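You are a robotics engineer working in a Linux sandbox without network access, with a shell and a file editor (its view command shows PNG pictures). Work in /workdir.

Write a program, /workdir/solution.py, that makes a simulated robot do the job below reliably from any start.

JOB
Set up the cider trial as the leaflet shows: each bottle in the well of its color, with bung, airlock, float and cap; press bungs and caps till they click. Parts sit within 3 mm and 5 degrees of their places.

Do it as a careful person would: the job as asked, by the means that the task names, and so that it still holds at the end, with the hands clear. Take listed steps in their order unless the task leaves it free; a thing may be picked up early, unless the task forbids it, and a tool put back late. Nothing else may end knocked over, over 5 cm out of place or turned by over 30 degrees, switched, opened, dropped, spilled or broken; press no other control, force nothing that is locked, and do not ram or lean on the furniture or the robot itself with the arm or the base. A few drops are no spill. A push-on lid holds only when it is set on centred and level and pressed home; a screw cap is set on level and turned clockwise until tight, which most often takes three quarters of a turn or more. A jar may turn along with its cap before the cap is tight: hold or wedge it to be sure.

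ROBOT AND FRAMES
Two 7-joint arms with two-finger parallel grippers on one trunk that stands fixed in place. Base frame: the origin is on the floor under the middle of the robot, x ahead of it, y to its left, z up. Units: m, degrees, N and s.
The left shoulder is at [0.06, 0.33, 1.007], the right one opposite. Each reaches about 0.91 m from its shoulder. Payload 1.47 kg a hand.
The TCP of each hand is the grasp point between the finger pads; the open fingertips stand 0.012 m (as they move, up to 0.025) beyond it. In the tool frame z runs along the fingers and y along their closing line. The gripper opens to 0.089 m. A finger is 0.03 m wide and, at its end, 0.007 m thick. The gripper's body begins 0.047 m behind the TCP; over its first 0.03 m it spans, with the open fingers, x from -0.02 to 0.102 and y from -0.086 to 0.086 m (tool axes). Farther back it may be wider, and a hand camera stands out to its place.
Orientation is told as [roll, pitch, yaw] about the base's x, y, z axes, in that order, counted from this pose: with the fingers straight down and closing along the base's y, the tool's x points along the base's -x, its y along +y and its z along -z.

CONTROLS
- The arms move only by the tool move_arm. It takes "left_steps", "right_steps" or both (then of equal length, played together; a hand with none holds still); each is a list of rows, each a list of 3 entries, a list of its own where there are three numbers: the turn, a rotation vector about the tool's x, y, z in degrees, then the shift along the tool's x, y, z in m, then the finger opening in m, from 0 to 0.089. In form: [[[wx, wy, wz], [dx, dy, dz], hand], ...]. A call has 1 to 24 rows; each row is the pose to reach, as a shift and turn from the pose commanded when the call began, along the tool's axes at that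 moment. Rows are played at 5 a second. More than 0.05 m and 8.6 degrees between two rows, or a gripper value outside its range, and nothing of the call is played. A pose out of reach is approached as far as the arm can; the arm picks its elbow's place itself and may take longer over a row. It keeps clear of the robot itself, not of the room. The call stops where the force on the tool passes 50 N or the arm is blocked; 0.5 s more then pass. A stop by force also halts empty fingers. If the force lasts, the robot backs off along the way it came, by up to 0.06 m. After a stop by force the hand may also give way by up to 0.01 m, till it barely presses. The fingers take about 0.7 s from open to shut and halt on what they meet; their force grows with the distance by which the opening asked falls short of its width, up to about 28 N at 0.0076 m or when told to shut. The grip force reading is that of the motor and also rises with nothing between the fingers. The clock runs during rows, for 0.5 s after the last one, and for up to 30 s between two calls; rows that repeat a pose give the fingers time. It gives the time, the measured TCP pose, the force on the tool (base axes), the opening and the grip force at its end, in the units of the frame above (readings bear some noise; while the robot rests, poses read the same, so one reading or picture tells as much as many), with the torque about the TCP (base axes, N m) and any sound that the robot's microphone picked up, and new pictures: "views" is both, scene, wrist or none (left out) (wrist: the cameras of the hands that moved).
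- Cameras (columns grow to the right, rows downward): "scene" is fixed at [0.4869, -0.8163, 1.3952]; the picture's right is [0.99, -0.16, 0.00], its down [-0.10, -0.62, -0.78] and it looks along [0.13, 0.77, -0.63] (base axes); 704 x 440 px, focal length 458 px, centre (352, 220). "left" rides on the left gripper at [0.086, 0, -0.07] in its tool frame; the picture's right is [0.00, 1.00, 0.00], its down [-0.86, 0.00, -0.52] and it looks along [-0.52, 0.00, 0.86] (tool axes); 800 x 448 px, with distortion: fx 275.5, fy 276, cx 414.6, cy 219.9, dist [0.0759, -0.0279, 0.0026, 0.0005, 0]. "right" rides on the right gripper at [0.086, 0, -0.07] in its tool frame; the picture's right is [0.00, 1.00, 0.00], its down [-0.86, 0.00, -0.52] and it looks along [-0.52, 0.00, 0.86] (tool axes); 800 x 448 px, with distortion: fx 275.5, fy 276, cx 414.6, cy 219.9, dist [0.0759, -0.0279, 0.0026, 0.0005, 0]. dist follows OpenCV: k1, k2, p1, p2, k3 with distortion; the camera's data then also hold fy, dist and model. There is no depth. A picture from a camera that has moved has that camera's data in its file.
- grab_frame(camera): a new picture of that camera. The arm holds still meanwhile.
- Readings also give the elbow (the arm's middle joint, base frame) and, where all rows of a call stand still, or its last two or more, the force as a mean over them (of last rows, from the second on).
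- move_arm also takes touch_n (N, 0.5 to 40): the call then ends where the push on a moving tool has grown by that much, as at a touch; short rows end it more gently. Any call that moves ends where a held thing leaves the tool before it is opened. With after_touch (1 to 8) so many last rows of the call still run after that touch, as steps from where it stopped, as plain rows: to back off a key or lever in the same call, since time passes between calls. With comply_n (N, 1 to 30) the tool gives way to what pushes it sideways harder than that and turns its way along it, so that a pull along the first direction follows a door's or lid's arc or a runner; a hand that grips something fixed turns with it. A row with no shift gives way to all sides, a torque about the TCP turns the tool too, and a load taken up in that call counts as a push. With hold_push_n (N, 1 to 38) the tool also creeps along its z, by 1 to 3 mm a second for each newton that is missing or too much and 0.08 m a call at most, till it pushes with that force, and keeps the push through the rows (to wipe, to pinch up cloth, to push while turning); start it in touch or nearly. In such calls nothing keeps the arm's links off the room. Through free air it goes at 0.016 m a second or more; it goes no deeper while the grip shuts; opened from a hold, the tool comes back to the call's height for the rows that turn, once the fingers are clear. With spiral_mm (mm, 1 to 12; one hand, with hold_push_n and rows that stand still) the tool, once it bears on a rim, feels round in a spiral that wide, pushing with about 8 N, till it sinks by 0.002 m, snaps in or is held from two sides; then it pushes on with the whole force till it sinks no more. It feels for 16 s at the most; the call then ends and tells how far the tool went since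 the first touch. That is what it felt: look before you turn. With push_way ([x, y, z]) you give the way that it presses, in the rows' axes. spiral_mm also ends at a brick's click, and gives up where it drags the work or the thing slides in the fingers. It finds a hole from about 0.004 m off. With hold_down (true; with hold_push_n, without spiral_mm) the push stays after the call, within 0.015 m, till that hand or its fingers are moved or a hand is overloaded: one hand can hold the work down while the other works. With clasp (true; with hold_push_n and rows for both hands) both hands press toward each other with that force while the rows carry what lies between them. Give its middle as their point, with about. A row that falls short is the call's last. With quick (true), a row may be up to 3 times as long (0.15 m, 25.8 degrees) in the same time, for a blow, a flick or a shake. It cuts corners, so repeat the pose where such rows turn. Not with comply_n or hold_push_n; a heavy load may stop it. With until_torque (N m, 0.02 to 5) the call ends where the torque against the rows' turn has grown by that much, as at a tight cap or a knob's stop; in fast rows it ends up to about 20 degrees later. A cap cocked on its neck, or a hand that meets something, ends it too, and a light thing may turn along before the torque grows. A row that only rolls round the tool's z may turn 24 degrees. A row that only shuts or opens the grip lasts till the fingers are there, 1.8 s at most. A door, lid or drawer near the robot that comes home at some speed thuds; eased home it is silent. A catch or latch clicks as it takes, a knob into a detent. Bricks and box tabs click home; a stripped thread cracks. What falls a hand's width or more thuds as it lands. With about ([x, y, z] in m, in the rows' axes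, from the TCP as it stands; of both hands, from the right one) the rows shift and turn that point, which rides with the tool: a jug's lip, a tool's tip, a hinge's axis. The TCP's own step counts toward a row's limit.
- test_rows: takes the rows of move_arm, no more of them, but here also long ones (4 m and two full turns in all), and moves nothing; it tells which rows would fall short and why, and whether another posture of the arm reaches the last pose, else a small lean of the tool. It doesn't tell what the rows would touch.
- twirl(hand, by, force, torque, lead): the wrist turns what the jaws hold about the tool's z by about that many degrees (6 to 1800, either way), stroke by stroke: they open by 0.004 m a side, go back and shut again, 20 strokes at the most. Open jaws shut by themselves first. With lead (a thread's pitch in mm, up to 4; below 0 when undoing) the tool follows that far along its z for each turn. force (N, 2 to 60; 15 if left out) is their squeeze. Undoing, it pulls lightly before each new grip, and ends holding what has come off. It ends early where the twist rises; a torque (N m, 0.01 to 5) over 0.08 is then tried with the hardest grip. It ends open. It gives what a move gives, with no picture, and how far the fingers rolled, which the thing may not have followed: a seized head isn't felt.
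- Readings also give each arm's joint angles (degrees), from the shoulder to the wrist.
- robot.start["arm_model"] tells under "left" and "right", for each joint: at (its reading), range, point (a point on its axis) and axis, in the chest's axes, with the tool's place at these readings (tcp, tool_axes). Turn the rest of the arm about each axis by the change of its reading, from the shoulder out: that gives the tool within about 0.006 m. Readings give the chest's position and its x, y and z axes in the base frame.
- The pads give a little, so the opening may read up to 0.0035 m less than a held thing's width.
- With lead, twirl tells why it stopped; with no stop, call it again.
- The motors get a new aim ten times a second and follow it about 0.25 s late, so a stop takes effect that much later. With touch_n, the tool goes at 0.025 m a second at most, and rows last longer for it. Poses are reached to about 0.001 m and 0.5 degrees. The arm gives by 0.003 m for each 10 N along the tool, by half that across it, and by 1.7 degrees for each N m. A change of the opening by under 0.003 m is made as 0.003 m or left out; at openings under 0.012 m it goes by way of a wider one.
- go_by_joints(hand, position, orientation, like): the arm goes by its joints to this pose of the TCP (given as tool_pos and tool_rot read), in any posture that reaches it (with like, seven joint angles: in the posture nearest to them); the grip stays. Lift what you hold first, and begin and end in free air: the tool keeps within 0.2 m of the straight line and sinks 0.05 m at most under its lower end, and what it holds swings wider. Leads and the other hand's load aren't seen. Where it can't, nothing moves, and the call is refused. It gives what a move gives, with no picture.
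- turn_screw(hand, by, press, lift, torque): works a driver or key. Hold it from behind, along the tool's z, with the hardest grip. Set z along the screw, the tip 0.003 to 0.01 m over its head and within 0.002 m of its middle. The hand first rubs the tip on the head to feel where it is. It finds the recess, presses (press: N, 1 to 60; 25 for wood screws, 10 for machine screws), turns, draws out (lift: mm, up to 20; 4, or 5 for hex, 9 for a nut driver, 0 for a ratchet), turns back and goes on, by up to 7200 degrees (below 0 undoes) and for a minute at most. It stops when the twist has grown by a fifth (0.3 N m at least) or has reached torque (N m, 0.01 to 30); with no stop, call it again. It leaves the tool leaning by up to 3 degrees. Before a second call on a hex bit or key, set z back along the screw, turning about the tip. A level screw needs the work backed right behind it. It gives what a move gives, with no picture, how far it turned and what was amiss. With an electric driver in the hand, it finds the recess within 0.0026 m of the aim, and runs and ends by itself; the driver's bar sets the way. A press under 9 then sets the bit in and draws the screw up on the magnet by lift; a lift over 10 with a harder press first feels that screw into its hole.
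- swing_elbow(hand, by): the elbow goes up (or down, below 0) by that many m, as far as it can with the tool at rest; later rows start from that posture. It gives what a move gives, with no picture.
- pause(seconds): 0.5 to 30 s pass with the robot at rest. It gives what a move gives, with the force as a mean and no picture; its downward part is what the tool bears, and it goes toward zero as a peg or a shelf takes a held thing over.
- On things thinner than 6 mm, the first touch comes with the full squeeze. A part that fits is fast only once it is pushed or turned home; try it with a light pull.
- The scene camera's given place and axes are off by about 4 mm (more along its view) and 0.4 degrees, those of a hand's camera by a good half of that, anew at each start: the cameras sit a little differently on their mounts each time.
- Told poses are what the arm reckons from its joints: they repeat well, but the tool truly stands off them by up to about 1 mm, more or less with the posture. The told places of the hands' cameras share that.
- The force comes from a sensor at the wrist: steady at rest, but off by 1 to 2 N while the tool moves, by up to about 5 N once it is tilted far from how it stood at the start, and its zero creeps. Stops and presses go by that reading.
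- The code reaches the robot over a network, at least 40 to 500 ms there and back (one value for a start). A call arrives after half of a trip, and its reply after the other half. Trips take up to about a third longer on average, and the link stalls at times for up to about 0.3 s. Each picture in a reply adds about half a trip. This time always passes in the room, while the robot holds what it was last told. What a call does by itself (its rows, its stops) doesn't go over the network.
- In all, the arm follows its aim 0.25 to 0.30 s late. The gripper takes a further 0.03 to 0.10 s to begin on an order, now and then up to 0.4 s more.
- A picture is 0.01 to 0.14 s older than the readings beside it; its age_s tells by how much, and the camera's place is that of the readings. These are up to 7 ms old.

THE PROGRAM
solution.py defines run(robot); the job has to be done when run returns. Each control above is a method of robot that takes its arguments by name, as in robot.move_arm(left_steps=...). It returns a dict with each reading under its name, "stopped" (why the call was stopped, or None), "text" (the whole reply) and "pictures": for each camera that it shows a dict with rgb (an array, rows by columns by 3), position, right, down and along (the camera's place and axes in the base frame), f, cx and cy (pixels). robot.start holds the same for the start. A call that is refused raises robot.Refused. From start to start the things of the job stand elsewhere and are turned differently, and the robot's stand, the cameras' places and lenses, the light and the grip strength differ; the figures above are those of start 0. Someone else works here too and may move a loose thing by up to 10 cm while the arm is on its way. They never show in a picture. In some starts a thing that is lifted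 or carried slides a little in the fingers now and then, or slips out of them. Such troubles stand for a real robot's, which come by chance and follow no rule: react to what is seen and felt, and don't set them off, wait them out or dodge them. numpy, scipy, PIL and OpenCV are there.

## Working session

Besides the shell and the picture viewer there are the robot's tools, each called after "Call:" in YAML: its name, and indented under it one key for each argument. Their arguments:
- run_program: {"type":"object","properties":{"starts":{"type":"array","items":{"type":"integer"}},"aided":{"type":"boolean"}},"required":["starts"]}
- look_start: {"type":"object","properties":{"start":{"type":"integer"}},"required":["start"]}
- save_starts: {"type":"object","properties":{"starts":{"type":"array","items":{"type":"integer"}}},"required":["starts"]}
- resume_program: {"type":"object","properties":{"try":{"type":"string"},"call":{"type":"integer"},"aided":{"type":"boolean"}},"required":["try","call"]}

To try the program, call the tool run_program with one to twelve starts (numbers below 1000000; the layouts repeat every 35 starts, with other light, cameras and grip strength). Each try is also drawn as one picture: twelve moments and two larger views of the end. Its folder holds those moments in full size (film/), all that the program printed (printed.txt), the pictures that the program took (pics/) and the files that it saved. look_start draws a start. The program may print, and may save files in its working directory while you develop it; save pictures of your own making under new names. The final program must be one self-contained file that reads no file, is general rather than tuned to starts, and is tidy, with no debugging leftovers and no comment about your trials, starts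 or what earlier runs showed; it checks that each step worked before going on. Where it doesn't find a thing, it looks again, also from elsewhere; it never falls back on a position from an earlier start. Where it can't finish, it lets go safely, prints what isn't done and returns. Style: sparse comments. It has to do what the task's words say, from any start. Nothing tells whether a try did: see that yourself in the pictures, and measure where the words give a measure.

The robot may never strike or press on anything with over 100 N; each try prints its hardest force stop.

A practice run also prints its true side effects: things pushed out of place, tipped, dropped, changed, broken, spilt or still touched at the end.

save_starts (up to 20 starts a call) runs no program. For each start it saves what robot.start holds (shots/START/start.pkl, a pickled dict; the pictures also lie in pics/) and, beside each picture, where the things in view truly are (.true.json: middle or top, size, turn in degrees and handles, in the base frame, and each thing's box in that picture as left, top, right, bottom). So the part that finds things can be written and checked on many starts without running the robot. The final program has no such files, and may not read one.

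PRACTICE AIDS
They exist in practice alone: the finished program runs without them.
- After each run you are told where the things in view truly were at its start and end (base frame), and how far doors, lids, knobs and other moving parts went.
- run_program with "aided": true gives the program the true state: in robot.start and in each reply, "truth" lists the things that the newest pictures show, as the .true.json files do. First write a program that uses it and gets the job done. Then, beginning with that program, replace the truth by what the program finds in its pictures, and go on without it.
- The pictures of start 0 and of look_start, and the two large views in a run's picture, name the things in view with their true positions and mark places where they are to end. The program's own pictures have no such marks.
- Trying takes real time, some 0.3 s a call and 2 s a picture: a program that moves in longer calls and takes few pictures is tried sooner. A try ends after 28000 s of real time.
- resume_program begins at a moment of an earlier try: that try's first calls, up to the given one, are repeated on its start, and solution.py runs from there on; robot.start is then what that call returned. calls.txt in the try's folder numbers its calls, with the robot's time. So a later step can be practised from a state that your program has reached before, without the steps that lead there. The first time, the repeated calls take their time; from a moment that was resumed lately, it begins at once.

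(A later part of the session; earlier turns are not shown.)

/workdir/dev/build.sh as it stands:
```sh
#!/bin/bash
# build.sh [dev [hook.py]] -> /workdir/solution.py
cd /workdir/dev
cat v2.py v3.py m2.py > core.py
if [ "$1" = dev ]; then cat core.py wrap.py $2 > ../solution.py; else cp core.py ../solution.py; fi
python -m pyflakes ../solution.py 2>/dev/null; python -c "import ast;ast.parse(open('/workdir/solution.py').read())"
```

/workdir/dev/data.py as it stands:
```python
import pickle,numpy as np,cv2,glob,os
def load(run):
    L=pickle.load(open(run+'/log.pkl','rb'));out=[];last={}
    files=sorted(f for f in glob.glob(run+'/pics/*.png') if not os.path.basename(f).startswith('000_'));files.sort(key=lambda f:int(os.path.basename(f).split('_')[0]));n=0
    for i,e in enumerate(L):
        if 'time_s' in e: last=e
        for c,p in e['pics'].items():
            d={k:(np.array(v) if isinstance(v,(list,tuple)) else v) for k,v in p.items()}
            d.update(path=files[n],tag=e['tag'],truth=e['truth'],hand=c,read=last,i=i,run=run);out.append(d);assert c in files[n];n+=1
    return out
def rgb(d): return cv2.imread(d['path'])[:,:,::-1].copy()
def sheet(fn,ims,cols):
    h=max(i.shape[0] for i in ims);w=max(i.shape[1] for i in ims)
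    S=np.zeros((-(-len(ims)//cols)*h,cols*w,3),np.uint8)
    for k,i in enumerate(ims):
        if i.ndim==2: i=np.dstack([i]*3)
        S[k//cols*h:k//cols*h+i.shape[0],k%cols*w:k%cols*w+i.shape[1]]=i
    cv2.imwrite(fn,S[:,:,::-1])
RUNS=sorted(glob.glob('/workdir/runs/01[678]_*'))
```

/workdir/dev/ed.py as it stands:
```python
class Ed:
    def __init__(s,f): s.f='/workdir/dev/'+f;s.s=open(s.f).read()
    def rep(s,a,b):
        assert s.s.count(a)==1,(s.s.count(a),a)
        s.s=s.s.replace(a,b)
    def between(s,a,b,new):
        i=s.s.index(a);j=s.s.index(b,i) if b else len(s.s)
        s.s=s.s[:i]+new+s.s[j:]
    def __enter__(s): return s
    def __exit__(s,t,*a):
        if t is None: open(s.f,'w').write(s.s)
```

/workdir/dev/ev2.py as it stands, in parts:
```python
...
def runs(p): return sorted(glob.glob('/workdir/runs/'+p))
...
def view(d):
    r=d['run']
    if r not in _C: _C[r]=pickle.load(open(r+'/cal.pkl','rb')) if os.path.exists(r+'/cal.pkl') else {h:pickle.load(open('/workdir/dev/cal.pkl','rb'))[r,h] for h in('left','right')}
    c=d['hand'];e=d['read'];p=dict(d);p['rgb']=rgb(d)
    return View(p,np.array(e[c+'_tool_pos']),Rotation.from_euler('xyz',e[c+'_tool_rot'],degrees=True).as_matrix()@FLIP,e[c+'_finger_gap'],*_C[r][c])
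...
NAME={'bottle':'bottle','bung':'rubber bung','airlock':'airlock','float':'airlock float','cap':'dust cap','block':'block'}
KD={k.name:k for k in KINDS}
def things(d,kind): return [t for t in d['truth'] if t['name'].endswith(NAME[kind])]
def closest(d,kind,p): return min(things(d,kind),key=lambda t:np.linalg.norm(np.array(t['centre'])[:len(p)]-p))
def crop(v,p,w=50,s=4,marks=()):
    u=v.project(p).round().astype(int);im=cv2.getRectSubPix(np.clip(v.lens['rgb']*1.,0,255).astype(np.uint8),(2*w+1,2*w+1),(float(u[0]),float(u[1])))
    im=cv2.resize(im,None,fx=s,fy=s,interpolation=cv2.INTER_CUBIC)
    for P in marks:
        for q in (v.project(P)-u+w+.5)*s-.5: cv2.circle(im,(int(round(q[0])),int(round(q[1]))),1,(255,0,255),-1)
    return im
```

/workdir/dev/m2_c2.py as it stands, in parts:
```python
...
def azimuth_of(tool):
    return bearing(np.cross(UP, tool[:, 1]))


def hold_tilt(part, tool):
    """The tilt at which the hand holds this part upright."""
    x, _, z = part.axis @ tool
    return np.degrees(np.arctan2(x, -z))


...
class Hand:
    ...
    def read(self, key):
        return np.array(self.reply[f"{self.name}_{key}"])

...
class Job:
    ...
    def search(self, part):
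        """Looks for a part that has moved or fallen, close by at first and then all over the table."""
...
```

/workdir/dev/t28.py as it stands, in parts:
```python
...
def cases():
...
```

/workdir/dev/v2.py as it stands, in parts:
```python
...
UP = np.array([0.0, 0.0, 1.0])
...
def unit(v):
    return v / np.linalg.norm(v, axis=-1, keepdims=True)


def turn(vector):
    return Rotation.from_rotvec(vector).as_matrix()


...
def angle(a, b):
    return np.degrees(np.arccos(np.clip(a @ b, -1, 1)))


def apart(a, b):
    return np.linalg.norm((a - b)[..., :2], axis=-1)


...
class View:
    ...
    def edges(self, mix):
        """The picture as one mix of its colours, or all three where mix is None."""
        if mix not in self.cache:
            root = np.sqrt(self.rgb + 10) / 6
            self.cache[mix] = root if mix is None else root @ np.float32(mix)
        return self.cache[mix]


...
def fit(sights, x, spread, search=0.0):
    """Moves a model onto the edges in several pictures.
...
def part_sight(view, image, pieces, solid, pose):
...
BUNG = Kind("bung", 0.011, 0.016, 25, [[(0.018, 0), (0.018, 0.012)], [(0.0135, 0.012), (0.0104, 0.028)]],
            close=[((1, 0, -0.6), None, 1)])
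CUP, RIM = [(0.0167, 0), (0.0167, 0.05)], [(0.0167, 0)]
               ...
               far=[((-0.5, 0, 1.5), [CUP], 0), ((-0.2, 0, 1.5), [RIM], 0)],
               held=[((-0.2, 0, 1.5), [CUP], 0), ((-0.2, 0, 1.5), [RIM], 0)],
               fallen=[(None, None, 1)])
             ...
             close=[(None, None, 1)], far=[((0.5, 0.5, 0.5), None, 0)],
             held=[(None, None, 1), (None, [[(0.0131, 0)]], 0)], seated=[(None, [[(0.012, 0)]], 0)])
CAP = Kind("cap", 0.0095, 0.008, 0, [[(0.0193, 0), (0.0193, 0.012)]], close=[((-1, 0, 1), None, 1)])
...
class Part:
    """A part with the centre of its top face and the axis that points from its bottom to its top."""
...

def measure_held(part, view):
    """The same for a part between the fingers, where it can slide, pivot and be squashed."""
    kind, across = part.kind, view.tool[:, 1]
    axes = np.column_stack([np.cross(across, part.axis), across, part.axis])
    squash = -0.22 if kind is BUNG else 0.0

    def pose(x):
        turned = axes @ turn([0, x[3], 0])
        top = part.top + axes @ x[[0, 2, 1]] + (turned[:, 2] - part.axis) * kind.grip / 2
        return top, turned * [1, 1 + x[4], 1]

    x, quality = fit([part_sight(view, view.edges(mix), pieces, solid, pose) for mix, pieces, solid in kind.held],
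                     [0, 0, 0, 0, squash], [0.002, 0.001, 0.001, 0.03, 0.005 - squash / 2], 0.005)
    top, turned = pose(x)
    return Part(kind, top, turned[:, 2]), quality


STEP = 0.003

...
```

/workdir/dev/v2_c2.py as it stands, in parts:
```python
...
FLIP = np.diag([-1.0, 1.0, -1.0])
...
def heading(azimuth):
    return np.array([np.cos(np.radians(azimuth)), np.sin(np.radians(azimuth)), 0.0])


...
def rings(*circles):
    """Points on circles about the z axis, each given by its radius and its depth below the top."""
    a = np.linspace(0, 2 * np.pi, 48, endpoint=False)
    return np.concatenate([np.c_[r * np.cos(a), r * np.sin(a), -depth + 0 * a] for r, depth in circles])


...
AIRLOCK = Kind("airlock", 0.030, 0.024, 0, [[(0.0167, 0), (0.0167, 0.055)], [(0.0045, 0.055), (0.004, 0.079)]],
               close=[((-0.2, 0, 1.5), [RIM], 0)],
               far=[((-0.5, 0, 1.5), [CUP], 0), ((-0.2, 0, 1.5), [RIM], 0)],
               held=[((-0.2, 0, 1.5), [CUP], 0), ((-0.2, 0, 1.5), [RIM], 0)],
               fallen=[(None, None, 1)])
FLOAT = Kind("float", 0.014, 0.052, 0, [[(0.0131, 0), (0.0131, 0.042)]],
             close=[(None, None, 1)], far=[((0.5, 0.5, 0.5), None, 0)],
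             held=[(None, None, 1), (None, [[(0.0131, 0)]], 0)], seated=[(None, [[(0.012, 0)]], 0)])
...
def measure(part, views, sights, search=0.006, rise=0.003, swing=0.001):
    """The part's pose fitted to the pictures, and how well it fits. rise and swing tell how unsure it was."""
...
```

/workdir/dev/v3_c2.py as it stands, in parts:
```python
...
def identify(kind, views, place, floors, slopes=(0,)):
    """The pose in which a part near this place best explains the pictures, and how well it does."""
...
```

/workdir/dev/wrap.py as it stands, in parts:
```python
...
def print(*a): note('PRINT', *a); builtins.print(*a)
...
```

```bash
cd /workdir/dev; python lg.py 023_start9 843 856 right airlock | cut -c1-150; awk '$1>2000 && $1<2200' ../runs/023_start13/out.txt | sed 's/  */ /g' | cut -c1-110 | grep -v "identify" | head -60
```

```text
843 2126.1 [ 0.5587 -0.1253  0.8957] az22 t30 sl294 F [ 0.3 -0.2 -0.8] g 0.0888 [ 98  21 -73 132  58  18 -43] [0.595, -0.11, 0.789] 0  
845 2128.7 [ 0.5926 -0.1116  0.8706] az22 t30 sl260 F [ 0.1 -0.4 -0.6] g 0.0549 [ 83  29 -59 123  65  20 -47] [0.595, -0.11, 0.789] 0  
847 2132.2 [ 0.5926 -0.1115  0.8292] az22 t30 sl262 F [ 0.3 -0.2 -0.3] g 0.0549 [ 76  33 -51 122  77  18 -57] [0.595, -0.11, 0.789] 0  
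849 2134.4 [ 0.5925 -0.1115  0.8292] az22 t30 sl262 F [ 0.3 -0.2 -0.4] g 0.0324 [ 76  33 -51 122  77  18 -57] [0.595, -0.11, 0.79] 0  
850 2140.1 [0.6941 0.041  0.9941] az30 t30 sl79 F [ 0.3  0.  -0.9] g 0.032 [ 68  46 -58  77  51  49 -25] [0.694, 0.041, 0.955] 9  
852 2143.4 [0.7425 0.0711 0.9793] az30 t30 sl28 F [ 0.6 -0.1 -0.7] g 0.032 [ 54  57 -52  54  52  55 -19] [0.742, 0.071, 0.94] 9  
853 2145.0 [0.7422 0.0695 0.9794] az30 t30 sl29 F [ 0.3 -0.1 -0.7] g 0.032 [ 54  57 -52  54  52  55 -19] [0.742, 0.07, 0.94] 9  
854 2147.2 [0.7421 0.069  0.9747] az30 t30 sl31 F [ 0.5 -0.2 -0.1] g 0.032 [ 55  57 -52  55  51  54 -19] [0.742, 0.069, 0.935] 9  row 6 (right hand): 
855 2149.0 [0.7422 0.07   0.989 ] az30 t30 sl27 F [ 0.1  0.  -1.2] g 0.032 [ 54  57 -52  53  51  56 -18] [0.742, 0.07, 0.95] 9  
2000.8 >examine #905 float[ 0.5873 -0.1761 0.7876]
2012.3 =examine (float[ 0.5882 -0.1761 0.7888] 0.587)
2012.3 >plan #911 float[ 0.5882 -0.1761 0.7888] site[0.715 0.03 ]
2012.3 =plan (right G(16,30,w26) None)
2012.3 >pick #911 right float[ 0.5882 -0.1761 0.7888] G(16,30,w26)
2014.9 =measure (float[ 0.5883 -0.1775 0.7893] 1.000)
2014.9 =measure (float[ 0.5883 -0.1774 0.7913] 1.000)
2016.9 =measure (float[ 0.5888 -0.1771 0.7912] 1.000)
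2016.9 =measure (float[ 0.5883 -0.1774 0.7898] 1.000)
2019.4 =measure (float[ 0.5888 -0.177 0.7901] 1.000)
2019.4 =measure (float[ 0.5884 -0.1773 0.7892] 0.995)
2021.6 =pick True
2021.6 >insert #918 right float[ 0.5884 -0.1773 0.7892] site[0.715 0.03 ]
2028.3 =measure_held (float[0.6634 0.0021 1.0088] 0.804)
2028.3 =measure (airlock[0.7146 0.0296 0.9511] 0.970)
2036.3 release at [0.7148 0.0294 0.9961] F [0. 0.1 0.5] part z 0.9747
2039.3 >seated #926 float[0.7146 0.0296 0.9411] site[0.715 0.03 ]
2043.2 =measure (float[0.7142 0.0309 0.9418] 0.862)
2043.2 =seated True
2043.2 >mount #930 float[ 0.675 -0.3672 0.7899] site[ 0.738 -0.138]
2043.2 >plan #930 float[ 0.675 -0.3672 0.7899] site[ 0.738 -0.138]
2043.2 =plan (right G(-3,30,w26) None)
2043.2 >pick #930 right float[ 0.675 -0.3672 0.7899] G(-3,30,w26)
2050.3 =measure (float[ 0.6813 -0.3646 0.79 ] 0.083)
2050.3 PRINT The float: it is not where it was.
2050.3 >recover #933 float[ 0.675 -0.3672 0.7899]
2052.4 >search #934 float[ 0.675 -0.3672 0.7899]
2057.8 >examine #938 float[ 0.576 -0.0747 0.7847]
2069.6 =examine (float[ 0.5789 -0.0878 0.7893] 0.658)
2069.6 >plan #944 float[ 0.5789 -0.0878 0.7893] site[ 0.738 -0.138]
2069.6 =plan (right G(25,30,w26) None)
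2069.6 >pick #944 right float[ 0.5789 -0.0878 0.7893] G(25,30,w26)
2072.3 =measure (float[ 0.5796 -0.0886 0.7897] 1.000)
2072.3 =measure (float[ 0.5795 -0.0886 0.7911] 1.000)
2074.4 =measure (float[ 0.58 -0.0881 0.791 ] 0.972)
2074.4 =measure (float[ 0.5796 -0.0885 0.7894] 0.984)
2076.9 =measure (float[ 0.5798 -0.088 0.7897] 0.956)
2076.9 =measure (float[ 0.5796 -0.0883 0.789 ] 0.968)
2078.9 =pick True
2078.9 >insert #951 right float[ 0.5796 -0.0883 0.789 ] site[ 0.738 -0.138]
2083.1 DROP float [ 0.683 -0.155 1.028]
2084.6 heard thud
2086.4 heard thud, thud
2086.4 PRINT The float: dropped.
2086.4 >recover #954 float[ 0.5796 -0.0883 0.789 ]
2088.1 >seated #955 float[ 0.5796 -0.0883 0.789 ] site[ 0.738 -0.138]
2091.9 =measure (float[ 0.7331 -0.1339 0.9462] 0.476)
2091.9 =measure (float[ 0.7347 -0.1396 0.9601][0.05 0.03 1. ] 0.442)
2091.9 =measure (float[ 0.7374 -0.1446 0.9829][ 0.06 -0.02 1. ] 0.387)
2091.9 =seated False
2091.9 >search #959 float[ 0.5796 -0.0883 0.789 ]
2097.9 >examine #963 float[0.5682 0.0007 0.7886]
2121.9 =examine (float[0.5689 0.0009 0.7891] 0.755)
2121.9 >plan #973 float[0.5689 0.0009 0.7891] site[ 0.738 -0.138]
2121.9 =plan (right G(33,30,w26) None)
2121.9 >pick #973 right float[0.5689 0.0009 0.7891] G(33,30,w26)
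2140.4 =measure (float[0.5679 0.0017 0.7893] 1.000)
2140.4 =measure (float[0.5679 0.0017 0.7901] 1.000)
2142.4 =measure (float[0.5682 0.002 0.7898] 1.000)
2142.4 =measure (float[0.5679 0.0018 0.7887] 1.000)
```

```bash
cd /workdir/dev; cat > t29.py <<'E'
from ev2 import *
import sys
# truth of held part in tool frame: at grasp and at first sighting
for r in runs(sys.argv[1]):
    G=pickle.load(open(r+'/log.pkl','rb'));out=[]
    for i,e in enumerate(G[:-1]):
        if e['tag'].startswith('pick') and G[i+1]['tag'].startswith('insert') and e['truth']:
            k=e['tag'].split()[1];j=i+1
            h=min(('left','right'),key=lambda h:e[h+'_finger_gap'])
            def rel(e):
                p=np.array(e[h+'_tool_pos']);T=[t for t in e['truth'] if t['name'].endswith(NAME[k])]
                t=min(T,key=lambda t:np.linalg.norm(p-t['centre']));R=Rotation.from_euler('xyz',e[h+'_tool_rot'],degrees=True).as_matrix()@FLIP
                a=azimuth_of(R);d=np.array(t['centre'])-p
                return np.array([d@heading(a),d@heading(a+90),d[2]]),t['tilt']
            while j<len(G) and G[j]['tag'].startswith('insert') and not G[j]['pics']: j+=1
            if j<len(G) and G[j]['pics'] and G[j]['tag'].startswith('insert'):
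                (a,ta),(b,tb)=rel(e),rel(G[j-1])
                if ta<3 and (np.linalg.norm(a-b)>.0022 or tb>2): out.append('%s@%.0f %s t%d'%(k,e['time_s'],np.int32((1000*(b-a)).round()),tb))
    print(r[-11:],'; '.join(out))
E
python t29.py '02[234]*'
```

```text
/022_start1 airlock@364 [84 31 -1] t0
022_start22 airlock@453 [85 29 -1] t0
/022_start3 
/022_start5 airlock@369 [86 31 -1] t0
023_start11 airlock@453 [85 29 -1] t0
023_start13 float@2022 [-1  0  0] t3; float@2147 [-1  1  0] t7
023_start15 airlock@515 [86 28 -1] t0
/023_start2 
/023_start4 airlock@500 [85 29 -1] t0
/023_start6 airlock@371 [85 29 -1] t0
/023_start7 airlock@349 [214 245 165] t1; float@516 [235 307 224] t0
/023_start9 airlock@2134 [-3  0  0] t9; airlock@2530 [-3  0  1] t9
024_start20 airlock@374 [182 261 165] t0; float@1050 [ 8 49 71] t0; cap@1647 [-31  38  28] t1
024_start21 
024_start23 airlock@450 [200 284 165] t0; cap@790 [242 410 223] t0
024_start24 airlock@1242 [156 354 165] t0
```

```bash
cd /workdir/dev; cat > t30.py <<'E'
from t28 import *
O=[]
want={('023_start9',2140.1),('023_start9',2534.9),('023_start13',2028.3),('023_start13',2153.8),('023_start13',2179.0)}
n={}
for r,t,d,p,q in cases():
    k=p.kind.name
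    if (os.path.basename(r),t) in want or (os.path.basename(r) in('023_start9','023_start13') and k in('float','airlock') and n.setdefault((r,k),t)==t):
        v=view(d);T=closest(d,k,p.middle);print(r[-10:],t,k,T['tilt'],q)
        O.append(crop(v,p.middle,70,2.6))
sheet('/workdir/pics/a.png',O,4)
E
python t30.py
```

```text
23_start13 1851.7 airlock 0 0.899
23_start13 2028.3 float 3 0.804
23_start13 2153.8 float 7 0.594
23_start13 2165.9 float 8 0.751
23_start13 2179.0 float 12 0.755
023_start9 2140.1 airlock 9 0.59
023_start9 2151.7 airlock 9 0.583
023_start9 2534.9 airlock 9 0.79
023_start9 2688.9 float 0 0.856
```

View /workdir/pics/a.png

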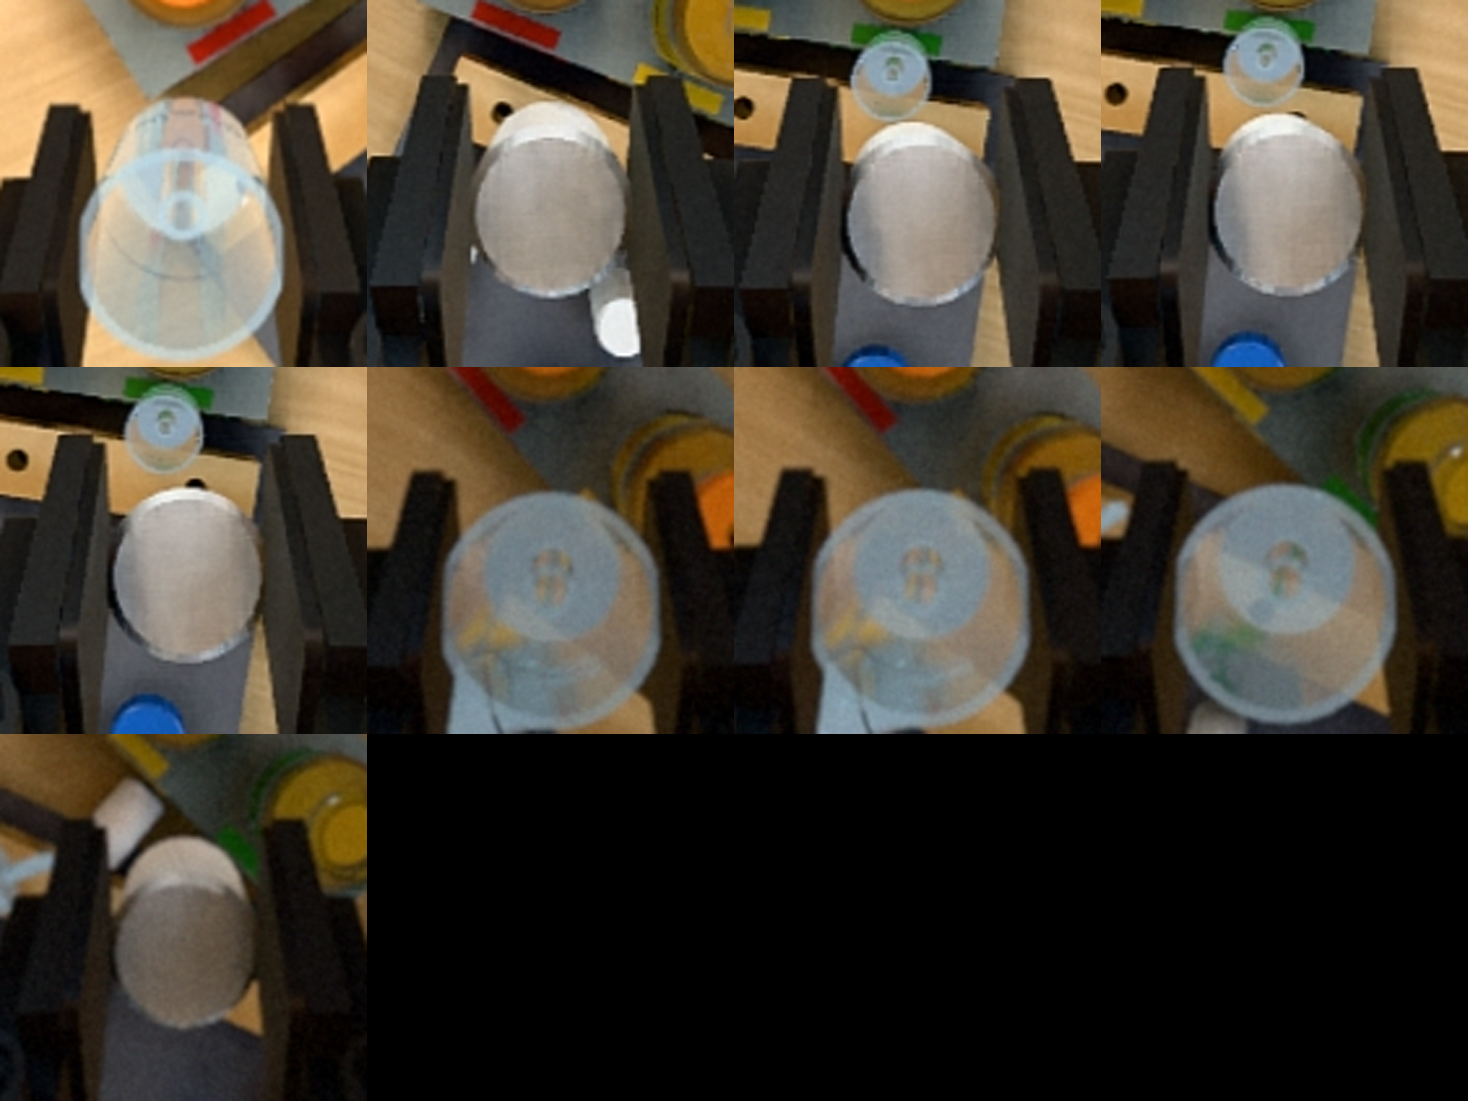

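```bash
cd /workdir/dev; cat > t31.py <<'E'
from t28 import *
C=[(r,t,view(d),p,closest(d,'airlock',p.middle)) for r,t,d,p,q in cases() if p.kind is AIRLOCK]
C=[c for c in C if np.linalg.norm(c[3].middle-c[4]['centre'])<.02]
print(len(C))
for rad,dep in itertools.product((.0145,.0155,.0163),(.050,.053,.055)):
    S=[((-0.2,0,1.5),[rings((rad,dep))],0)];Q=[]
    for r,t,v,p,T in C:
        if T['tilt']<1: Q.append(measure(p,[v],S,0,.0002,.001)[1])
    print(rad,dep,np.round(np.percentile(Q,[10,50,90]),2))
E
python t31.py
```

```text
49
0.0145 0.05 [0.42 0.58 0.71]
0.0145 0.053 [0.39 0.59 0.74]
0.0145 0.055 [0.37 0.42 0.72]
0.0155 0.05 [0.64 0.79 0.87]
0.0155 0.053 [0.56 0.68 0.79]
0.0155 0.055 [0.52 0.58 0.66]
0.0163 0.05 [0.59 0.69 0.79]
0.0163 0.053 [0.69 0.79 0.85]
0.0163 0.055 [0.64 0.8  0.85]
```

```bash
cd /workdir/dev; python - <<'E'
from ed import Ed
with Ed('v2.py') as e:
    e.rep("held=[((-0.2, 0, 1.5), [CUP], 0), ((-0.2, 0, 1.5), [RIM], 0)],","held=[((-0.2, 0, 1.5), [CUP], 0), ((-0.2, 0, 1.5), [RIM, [(0.0162, 0.053)]], 0)],")
    e.between('def measure_held(part, view):','STEP = 0.003','''def measure_held(part, view, pivot=0):
    """The same for a part between the fingers, where it can slide, pivot and be squashed."""
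    kind, across = part.kind, view.tool[:, 1]
    axes = np.column_stack([np.cross(across, part.axis), across, part.axis])
    squash = -0.22 if kind is BUNG else 0.0

    def pose(x):
        turned = axes @ turn([0, x[3], 0])
        top = part.top + axes @ x[[0, 2, 1]] + (turned[:, 2] - part.axis) * kind.grip * 0.7
        return top, turned * [1, 1 + x[4], 1]

    x, quality = fit([part_sight(view, view.edges(mix), pieces, solid, pose) for mix, pieces, solid in kind.held],
                     [0, 0, 0, np.radians(pivot), squash], [0.002, 0.001, 0.001, 0.05, 0.005 - squash / 2], 0.005)
    top, turned = pose(x)
    return Part(kind, top, turned[:, 2]), quality


def find_held(part, view):
    """The best of such fits from several pivots, with those nearer to the expected pose preferred."""
    fits = [measure_held(part, view, pivot) for pivot in (0, -5, 5, -10, 10, -16, 16, -24, 24, -35, 35, -50, 50)]
    return max(fits, key=lambda f: f[1] - 0.012 * min(angle(f[0].axis, part.axis), 18))


''')
E
./build.sh dev; cat > t32.py <<'E'
from t28 import *
import collections
E=collections.defaultdict(list)
for r,t,d,p,q in cases():
    v=view(d);T=closest(d,p.kind.name,p.middle)
    if np.linalg.norm(p.middle-T['centre'])>.02: continue
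    p0=Part(p.kind,p.top,unit(UP-v.tool[:,1]*v.tool[2,1]))
    h=hold_tilt(p0,v.tool)
    if h>52 and p.kind is not AIRLOCK: continue
    b,qq=find_held(p0,v);a=angle(b.axis,UP);e=(b.middle-T['centre'])*1000
    E[p.kind.name].append((a-T['tilt'],np.hypot(*e[:2]),e[2],qq))
    if abs(a-T['tilt'])>2 or T['tilt']>2 or np.hypot(*e[:2])>2: print(r[-11:],t,p.kind.name,'h%.0f'%h,'true %d'%T['tilt'],'| was %.0f q%.2f'%(angle(p.axis,UP),q),'| now %.0f q%.2f'%(a,qq),e.round(1))
for k,v in E.items(): v=np.array(v);print(k,len(v),'median',np.median(v,0),'p90',np.percentile(np.abs(v),90,axis=0),'minq',v[:,3].min())
E
time python t32.py
```

```text
/022_start1 318.2 bung h30 true 3 | was 0 q1.00 | now 0 q1.00 [ 0.2 -0.3 -0.7]
/022_start1 516.9 float h30 true 0 | was 0 q0.89 | now 3 q0.95 [-1.6 -0.3 -5.7]
022_start22 815.3 cap h30 true 0 | was 0 q1.00 | now 3 q1.00 [-0.7  0.7 -3.5]
/022_start3 547.9 float h30 true 0 | was 0 q0.92 | now 3 q0.97 [-1.4 -0.1 -4.9]
/022_start3 675.8 cap h30 true 0 | was 0 q0.97 | now 3 q1.00 [-0.4  0.9 -2.8]
/022_start5 700.2 cap h30 true 0 | was 0 q0.99 | now 4 q1.00 [-0.7  0.5 -1.9]
023_start13 2028.3 float h30 true 3 | was 0 q0.80 | now 0 q0.81 [-1.8 -2.  -7.3]
023_start13 2153.8 float h30 true 7 | was 0 q0.59 | now 4 q0.75 [ 2.  -0.3 -2.7]
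023_start13 2165.9 float h30 true 8 | was 1 q0.75 | now 5 q0.81 [-2.5 -0.8 -7.5]
023_start13 2179.0 float h30 true 12 | was 3 q0.76 | now 11 q0.95 [ 0.  -0.1 -0.7]
023_start13 2180.8 float h33 true 8 | was 0 q0.80 | now 7 q0.97 [ 0.3 -0.6 -0.9]
023_start13 2324.9 cap h30 true 0 | was 1 q0.92 | now 3 q0.98 [-0.8  0.7 -2.3]
/023_start2 477.5 airlock h30 true 0 | was 0 q0.94 | now 1 q0.91 [-0.2 -2.   1.1]
/023_start2 520.7 float h35 true 0 | was 0 q0.94 | now 0 q0.95 [ 0.2 -2.1  0.4]
/023_start2 561.0 float h30 true 0 | was 0 q0.94 | now 0 q0.95 [-0.1 -2.1  0.5]
/023_start2 598.3 float h30 true 0 | was 0 q0.96 | now 1 q0.96 [-0.3 -2.1  0.7]
/023_start2 639.0 cap h35 true 0 | was 0 q1.00 | now 3 q0.97 [ 0.4 -1.8  0.4]
/023_start2 752.5 cap h30 true 0 | was 0 q0.95 | now 3 q1.00 [-0.7 -1.1 -1. ]
/023_start4 705.4 float h30 true 0 | was 0 q0.93 | now 3 q0.96 [-1.3 -1.  -7.7]
/023_start6 946.7 cap h30 true 0 | was 0 q1.00 | now 2 q1.00 [-0.2  0.1 -2.8]
/023_start7 528.3 float h30 true 0 | was 0 q0.82 | now 3 q0.87 [-2.2 -1.  -8.6]
/023_start9 2140.1 airlock h30 true 9 | was 1 q0.59 | now 8 q0.74 [0.8 0.1 0.6]
/023_start9 2151.7 airlock h30 true 9 | was 2 q0.58 | now 8 q0.73 [0.4 0.6 1.1]
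/023_start9 2161.6 airlock h30 true 9 | was 1 q0.57 | now 8 q0.69 [0.9 0.1 0.9]
/023_start9 2171.5 airlock h30 true 9 | was 1 q0.61 | now 8 q0.70 [ 0.5 -0.2  1.6]
/023_start9 2184.1 airlock h29 true 10 | was 2 q0.61 | now 8 q0.76 [ 0.9 -0.   1.3]
/023_start9 2196.8 airlock h30 true 9 | was 1 q0.55 | now 8 q0.72 [ 0.4 -0.1  0.8]
/023_start9 2534.9 airlock h30 true 9 | was 4 q0.79 | now 8 q0.84 [ 0.8 -0.3  1. ]
/023_start9 2537.2 airlock h34 true 5 | was 5 q1.00 | now 4 q0.80 [1.  0.1 1.4]
024_start21 313.6 bung h32 true 49 | was 0 q0.56 | now 4 q0.73 [ 3.4 -1.8 -6.8]
024_start21 326.0 bung h33 true 54 | was 0 q0.48 | now 51 q0.78 [ 0.2  1.  -2.7]
024_start21 337.3 bung h32 true 65 | was 0 q0.54 | now 0 q0.52 [ 2.5 -1.  -5.3]
024_start21 424.6 bung h30 true 16 | was 0 q0.52 | now 0 q0.86 [-2.8  2.8 -7.7]
024_start23 805.1 cap h30 true 0 | was 0 q0.94 | now 2 q0.99 [-0.4 -0.9 -1.8]
024_start24 1256.8 airlock h30 true 0 | was 0 q0.95 | now 0 q0.84 [-1.5  1.4  0.3]
024_start24 1408.7 airlock h65 true 0 | was 1 q0.97 | now 1 q0.90 [-2.1  1.7 -0.5]
024_start24 1714.3 float h30 true 0 | was 0 q0.91 | now 1 q0.91 [-1.3  1.5 -1.4]
bottle 48 median [0.33  0.86  0.624 0.959] p90 [0.684 1.297 1.254 0.992] minq 0.8203125
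bung 44 median [ 0.266  0.653 -1.398  1.   ] p90 [2.095 1.561 3.086 1.   ] minq 0.5185185074806213
airlock 49 median [0.737 0.853 0.474 0.88 ] p90 [1.176 1.409 1.229 0.933] minq 0.689022421836853
float 36 median [ 0.437  0.824 -0.199  0.928] p90 [3.094 2.078 6.482 0.969] minq 0.7494673132896423
cap 31 median [ 0.457  0.92  -2.557  1.   ] p90 [2.897 1.523 3.813 1.   ] minq 0.8745297789573669
real	0m35.650s
user	0m35.560s
sys	0m0.300s
```

```bash
cd /workdir/dev; python - <<'E'
from ed import Ed
with Ed('v2.py') as e:
    e.rep("[0.002, 0.001, 0.001, 0.05, 0.005 - squash / 2]","[0.002, 0.001, 0.001, 0.03, 0.005 - squash / 2]")
    e.between("    fits = [measure_held(part, view, pivot)","STEP = 0.003",'''    pivots = (0, -4, 4, -8, 8, -12, 12, -18, 18, -26, 26, -36, 36, -50, 50)
    fits = [(pivot, measure_held(part, view, pivot)) for pivot in pivots]
    return max(fits, key=lambda f: f[1][1] - 0.05 * abs(f[0]) ** 0.4)[1]


''')
    e.rep("held=[(None, None, 1), (None, [[(0.0131, 0)]], 0)], seated=[(None, [[(0.012, 0)]], 0)])","held=[(None, None, 1), (None, [[(0.012, 0)]], 0)], seated=[(None, [[(0.012, 0)]], 0)])")
E
./build.sh dev; python t32.py
```

```text
/022_start1 318.2 bung h30 true 3 | was 0 q1.00 | now 0 q1.00 [ 0.1 -0.3 -0.7]
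/022_start5 700.2 cap h30 true 0 | was 0 q0.99 | now 4 q1.00 [-0.7  0.5 -1.9]
023_start11 618.2 float h30 true 0 | was 0 q0.91 | now 2 q0.82 [1.8 1.5 5. ]
023_start13 2028.3 float h30 true 3 | was 0 q0.80 | now 1 q0.72 [-0.5 -1.2 -2.6]
023_start13 2153.8 float h30 true 7 | was 0 q0.59 | now 6 q0.79 [-0.9 -1.1 -3. ]
023_start13 2165.9 float h30 true 8 | was 1 q0.75 | now 2 q0.67 [ 0.8  0.1 -2.1]
023_start13 2179.0 float h30 true 12 | was 3 q0.76 | now 10 q0.88 [-0.7 -0.5 -3.8]
023_start13 2180.8 float h33 true 8 | was 0 q0.80 | now 6 q0.89 [-0.1 -0.8 -2.8]
/023_start2 477.5 airlock h30 true 0 | was 0 q0.94 | now 1 q0.88 [-0.2 -2.   1.1]
/023_start2 520.7 float h35 true 0 | was 0 q0.94 | now 1 q0.86 [-0.4 -2.3 -2.8]
/023_start2 561.0 float h30 true 0 | was 0 q0.94 | now 1 q0.90 [-1.  -2.5 -2.8]
/023_start2 598.3 float h30 true 0 | was 0 q0.96 | now 1 q0.94 [-1.3 -2.4 -3.1]
/023_start9 2140.1 airlock h30 true 9 | was 1 q0.59 | now 8 q0.76 [0.8 0.1 0.7]
/023_start9 2151.7 airlock h30 true 9 | was 2 q0.58 | now 8 q0.74 [0.4 0.6 1. ]
/023_start9 2161.6 airlock h30 true 9 | was 1 q0.57 | now 8 q0.67 [1.  0.1 1.2]
/023_start9 2171.5 airlock h30 true 9 | was 1 q0.61 | now 8 q0.72 [ 0.5 -0.2  1.7]
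/023_start9 2184.1 airlock h29 true 10 | was 2 q0.61 | now 8 q0.76 [ 1.  -0.   1.2]
/023_start9 2196.8 airlock h30 true 9 | was 1 q0.55 | now 7 q0.75 [ 0.4 -0.1  0.8]
/023_start9 2534.9 airlock h30 true 9 | was 4 q0.79 | now 8 q0.83 [ 0.8 -0.3  1.2]
/023_start9 2537.2 airlock h34 true 5 | was 5 q1.00 | now 4 q0.82 [1.  0.1 1.4]
024_start21 313.6 bung h32 true 49 | was 0 q0.56 | now 5 q0.68 [ 3.6 -2.  -5.5]
024_start21 326.0 bung h33 true 54 | was 0 q0.48 | now 1 q0.54 [ 4.2 -1.7 -5.4]
024_start21 337.3 bung h32 true 65 | was 0 q0.54 | now 0 q0.48 [ 2.5 -1.  -5.2]
024_start21 424.6 bung h30 true 16 | was 0 q0.52 | now 0 q0.88 [-2.8  2.8 -7.7]
024_start24 1256.8 airlock h30 true 0 | was 0 q0.95 | now 0 q0.84 [-1.5  1.4  0.3]
024_start24 1408.7 airlock h65 true 0 | was 1 q0.97 | now 1 q0.90 [-2.1  1.7 -0.5]
024_start24 1714.3 float h30 true 0 | was 0 q0.91 | now 1 q0.87 [-2.3  1.1 -4.9]
bottle 48 median [0.314 0.768 0.416 0.953] p90 [0.679 1.295 1.232 0.979] minq 0.8125
bung 44 median [ 0.125  0.658 -1.397  0.986] p90 [2.129 1.714 3.874 1.   ] minq 0.48148149251937866
airlock 49 median [0.789 0.851 0.452 0.882] p90 [1.198 1.409 1.188 0.927] minq 0.671875
float 36 median [ 1.213  1.113 -3.1    0.88 ] p90 [1.953 2.344 4.655 0.923] minq 0.6749046444892883
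cap 31 median [ 0.243  0.909 -2.562  0.987] p90 [0.771 1.52  3.794 1.   ] minq 0.875253438949585
```

```bash
cd /workdir/dev; cat > t33.py <<'E'
from t28 import *
C=[]
for r,t,d,p,q in cases():
    if p.kind is not FLOAT: continue
    v=view(d);T=closest(d,p.kind.name,p.middle)
    if np.linalg.norm(p.middle-T['centre'])>.02: continue
    p0=Part(p.kind,p.top+(np.array(T['centre'])-p.middle)[2]*UP*(T['tilt']<13),unit(UP-v.tool[:,1]*v.tool[2,1]));C.append((v,p0,T))
R=lambda *c:rings(*c)
cyl=R((.0131,0),(.0131,.042));ch=R((.012,0),(.0131,.0011),(.0131,.042))
for name,H in dict(old=[(None,[cyl],1),(None,[R((.0131,0))],0)],r12=[(None,[cyl],1),(None,[R((.012,0))],0)],both=[(None,[ch],1),(None,[R((.012,0)),R((.0131,.0011))],0)],ch12=[(None,[ch],1),(None,[R((.012,0))],0)],ch13=[(None,[ch],1),(None,[R((.0131,.0011))],0)],r118=[(None,[ch],1),(None,[R((.0117,0))],0)]).items():
    FLOAT.held=H;E=[];s=''
    for v,p0,T in C:
        b,q=find_held(p0,v);a=angle(b.axis,UP);e=(b.middle-T['centre'])*1000;E.append((a-T['tilt'],np.hypot(*e[:2]),e[2],q))
        if T['tilt']>2: s+=' %d:%.0f'%(T['tilt'],a)
    E=np.array(E);print(name,np.median(E,0),np.percentile(np.abs(E),90,axis=0),'max',np.abs(E).max(0)[:3],E[:,3].min().round(2),s)
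E
python t33.py
```

```text
old [ 0.334  0.764 -0.007  0.932] [1.231 2.075 1.806 0.971] max [3.595 2.27  6.395] 0.75  3:1 7:5 8:4 12:11 8:7 4:3 3:2 3:2 3:2
r12 [ 1.21   1.158 -3.621  0.868] [2.665 2.443 4.786 0.931] max [5.922 3.269 5.233] 0.68  3:1 7:6 8:2 12:10 8:6 4:1 3:0 3:0 3:0
both [ 0.979  1.023 -0.625  0.712] [5.665 3.041 4.904 0.741] max [15.181  5.068  5.964] 0.58  3:1 7:0 8:23 12:1 8:2 4:1 3:0 3:0 3:0
ch12 [ 1.492  0.988 -0.862  0.906] [2.51  2.347 5.19  0.959] max [6.625 4.093 5.931] 0.63  3:2 7:0 8:3 12:10 8:6 4:1 3:0 3:1 3:0
ch13 [0.303 0.784 1.064 0.934] [2.535 2.057 5.033 0.972] max [7.022 2.628 6.362] 0.74  3:3 7:4 8:1 12:11 8:7 4:3 3:2 3:7 3:2
r118 [ 0.638  0.761 -0.399  0.86 ] [1.267 2.196 2.725 0.93 ] max [2.765 3.181 5.328] 0.71  3:2 7:7 8:8 12:10 8:7 4:3 3:3 3:4 3:0
```

```bash
cd /workdir/dev; python - <<'E'
from ed import Ed
with Ed('v2.py') as e:
    e.rep("held=[(None, None, 1), (None, [[(0.012, 0)]], 0)], seated","held=[(None, None, 1), (None, [[(0.0131, 0)]], 0)], seated")
E
./build.sh dev; cat > t34.py <<'E'
from ev2 import *
import re,collections,time
F=collections.defaultdict(list)
SEAT={'bottle':.775,'bung':.8835,'airlock':.896,'float':.951,'cap':.951}
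NEXT={'bottle':['bung'],'bung':['airlock'],'airlock':['float'],'float':['cap'],'cap':[]}
def ident(k,V,xy):
    return identify(KD[k],V,np.r_[xy,0],SEAT[k]+np.array([-.024,-.013,-.003]),range(-75,76,25))
for r in runs('024*')+runs('023_start1[35]')+runs('023_start[29]'):
    D=[d for d in load(r) if d['tag'].startswith('seated')];L=open(r+'/out.txt').read().split('\n');seen=set()
    S=[(re.search(r'site\[(.*?)\]',l)[1],float(l.split()[0])) for l in L if '>seated' in l];R=[(l.split()[-1],float(l.split()[0])) for l in L if '=seated' in l]
    for (xy,t0) in S:
        res=next(((a,t) for a,t in R if t>=t0),None)
        P=[d for d in D if res and t0<=d['read']['time_s']<=res[1]+.01]
        if len(P)!=2: continue
        xy=np.array(xy.split(),float);k=P[0]['tag'].split()[1];V=[view(d) for d in P]
        if res[0]!='True':
            p,s=ident(k,V,xy);T=[t for t in things(P[-1],k) if apart(np.array(t['centre']),np.r_[xy,0])<.04]
            print(r[-8:],t0,k,'%.2f'%s,p.middle,'%.0f'%angle(p.axis,UP),[(t['centre'],t['tilt']) for t in T])
        elif k not in seen:
            seen.add(k)
            for n in NEXT[k]: F[n].append(ident(n,V,xy)[1])
for k in F: print('absent',k,np.sort(F[k]).round(2))
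E
time python t34.py
```

```text
_start21 283.5 bung 0.98 [ 0.691 -0.079  0.894] 44 [([0.691, -0.08, 0.894], 42)]
_start21 346.4 bung 0.94 [ 0.688 -0.076  0.897] 75 [([0.687, -0.076, 0.898], 75)]
_start13 268.1 bung 0.20 [ 0.719 -0.061  0.871] 67 []
_start13 1913.2 airlock 0.09 [ 0.733 -0.141  0.905] 79 []
_start13 2088.1 float 0.64 [ 0.736 -0.139  0.959] 165 []
_start15 573.6 airlock 0.09 [ 0.749 -0.077  0.898] 55 []
_start15 705.1 airlock 0.10 [ 0.743 -0.187  0.922] 130 []
_start15 3259.9 float 0.54 [0.732 0.    0.952] 180 []
_start15 3263.7 float 0.54 [0.732 0.    0.952] 180 []
_start15 3508.2 float 0.21 [ 0.745 -0.077  0.952] 180 []
3_start9 200.6 bung 0.00 [ 0.684 -0.097  0.894] 0 []
3_start9 2254.8 airlock 0.14 [0.745 0.077 0.902] 90 []
3_start9 2280.8 airlock 0.13 [0.745 0.077 0.905] 92 []
3_start9 2305.7 airlock 0.16 [0.745 0.077 0.903] 88 []
3_start9 2331.5 airlock 0.13 [0.744 0.075 0.908] 64 []
3_start9 2357.1 airlock 0.13 [0.744 0.075 0.911] 64 []
3_start9 2382.5 airlock 0.15 [0.745 0.077 0.904] 90 []
3_start9 2408.5 airlock 0.15 [0.745 0.077 0.903] 90 []
3_start9 2433.8 airlock 0.15 [0.745 0.077 0.904] 85 []
3_start9 2459.4 airlock 0.15 [0.745 0.076 0.909] 94 []
absent bung [0. 0. 0. 0. 0. 0. 0. 0.]
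absent airlock [0.   0.01 0.02 0.03 0.04 0.05 0.06 0.16]
absent float [0.39 0.49 0.51 0.59 0.63 0.68 0.68 0.73]
absent cap [0. 0. 0. 0. 0. 0. 0.]
real	5m54.559s
user	11m16.487s
sys	0m0.511s
```

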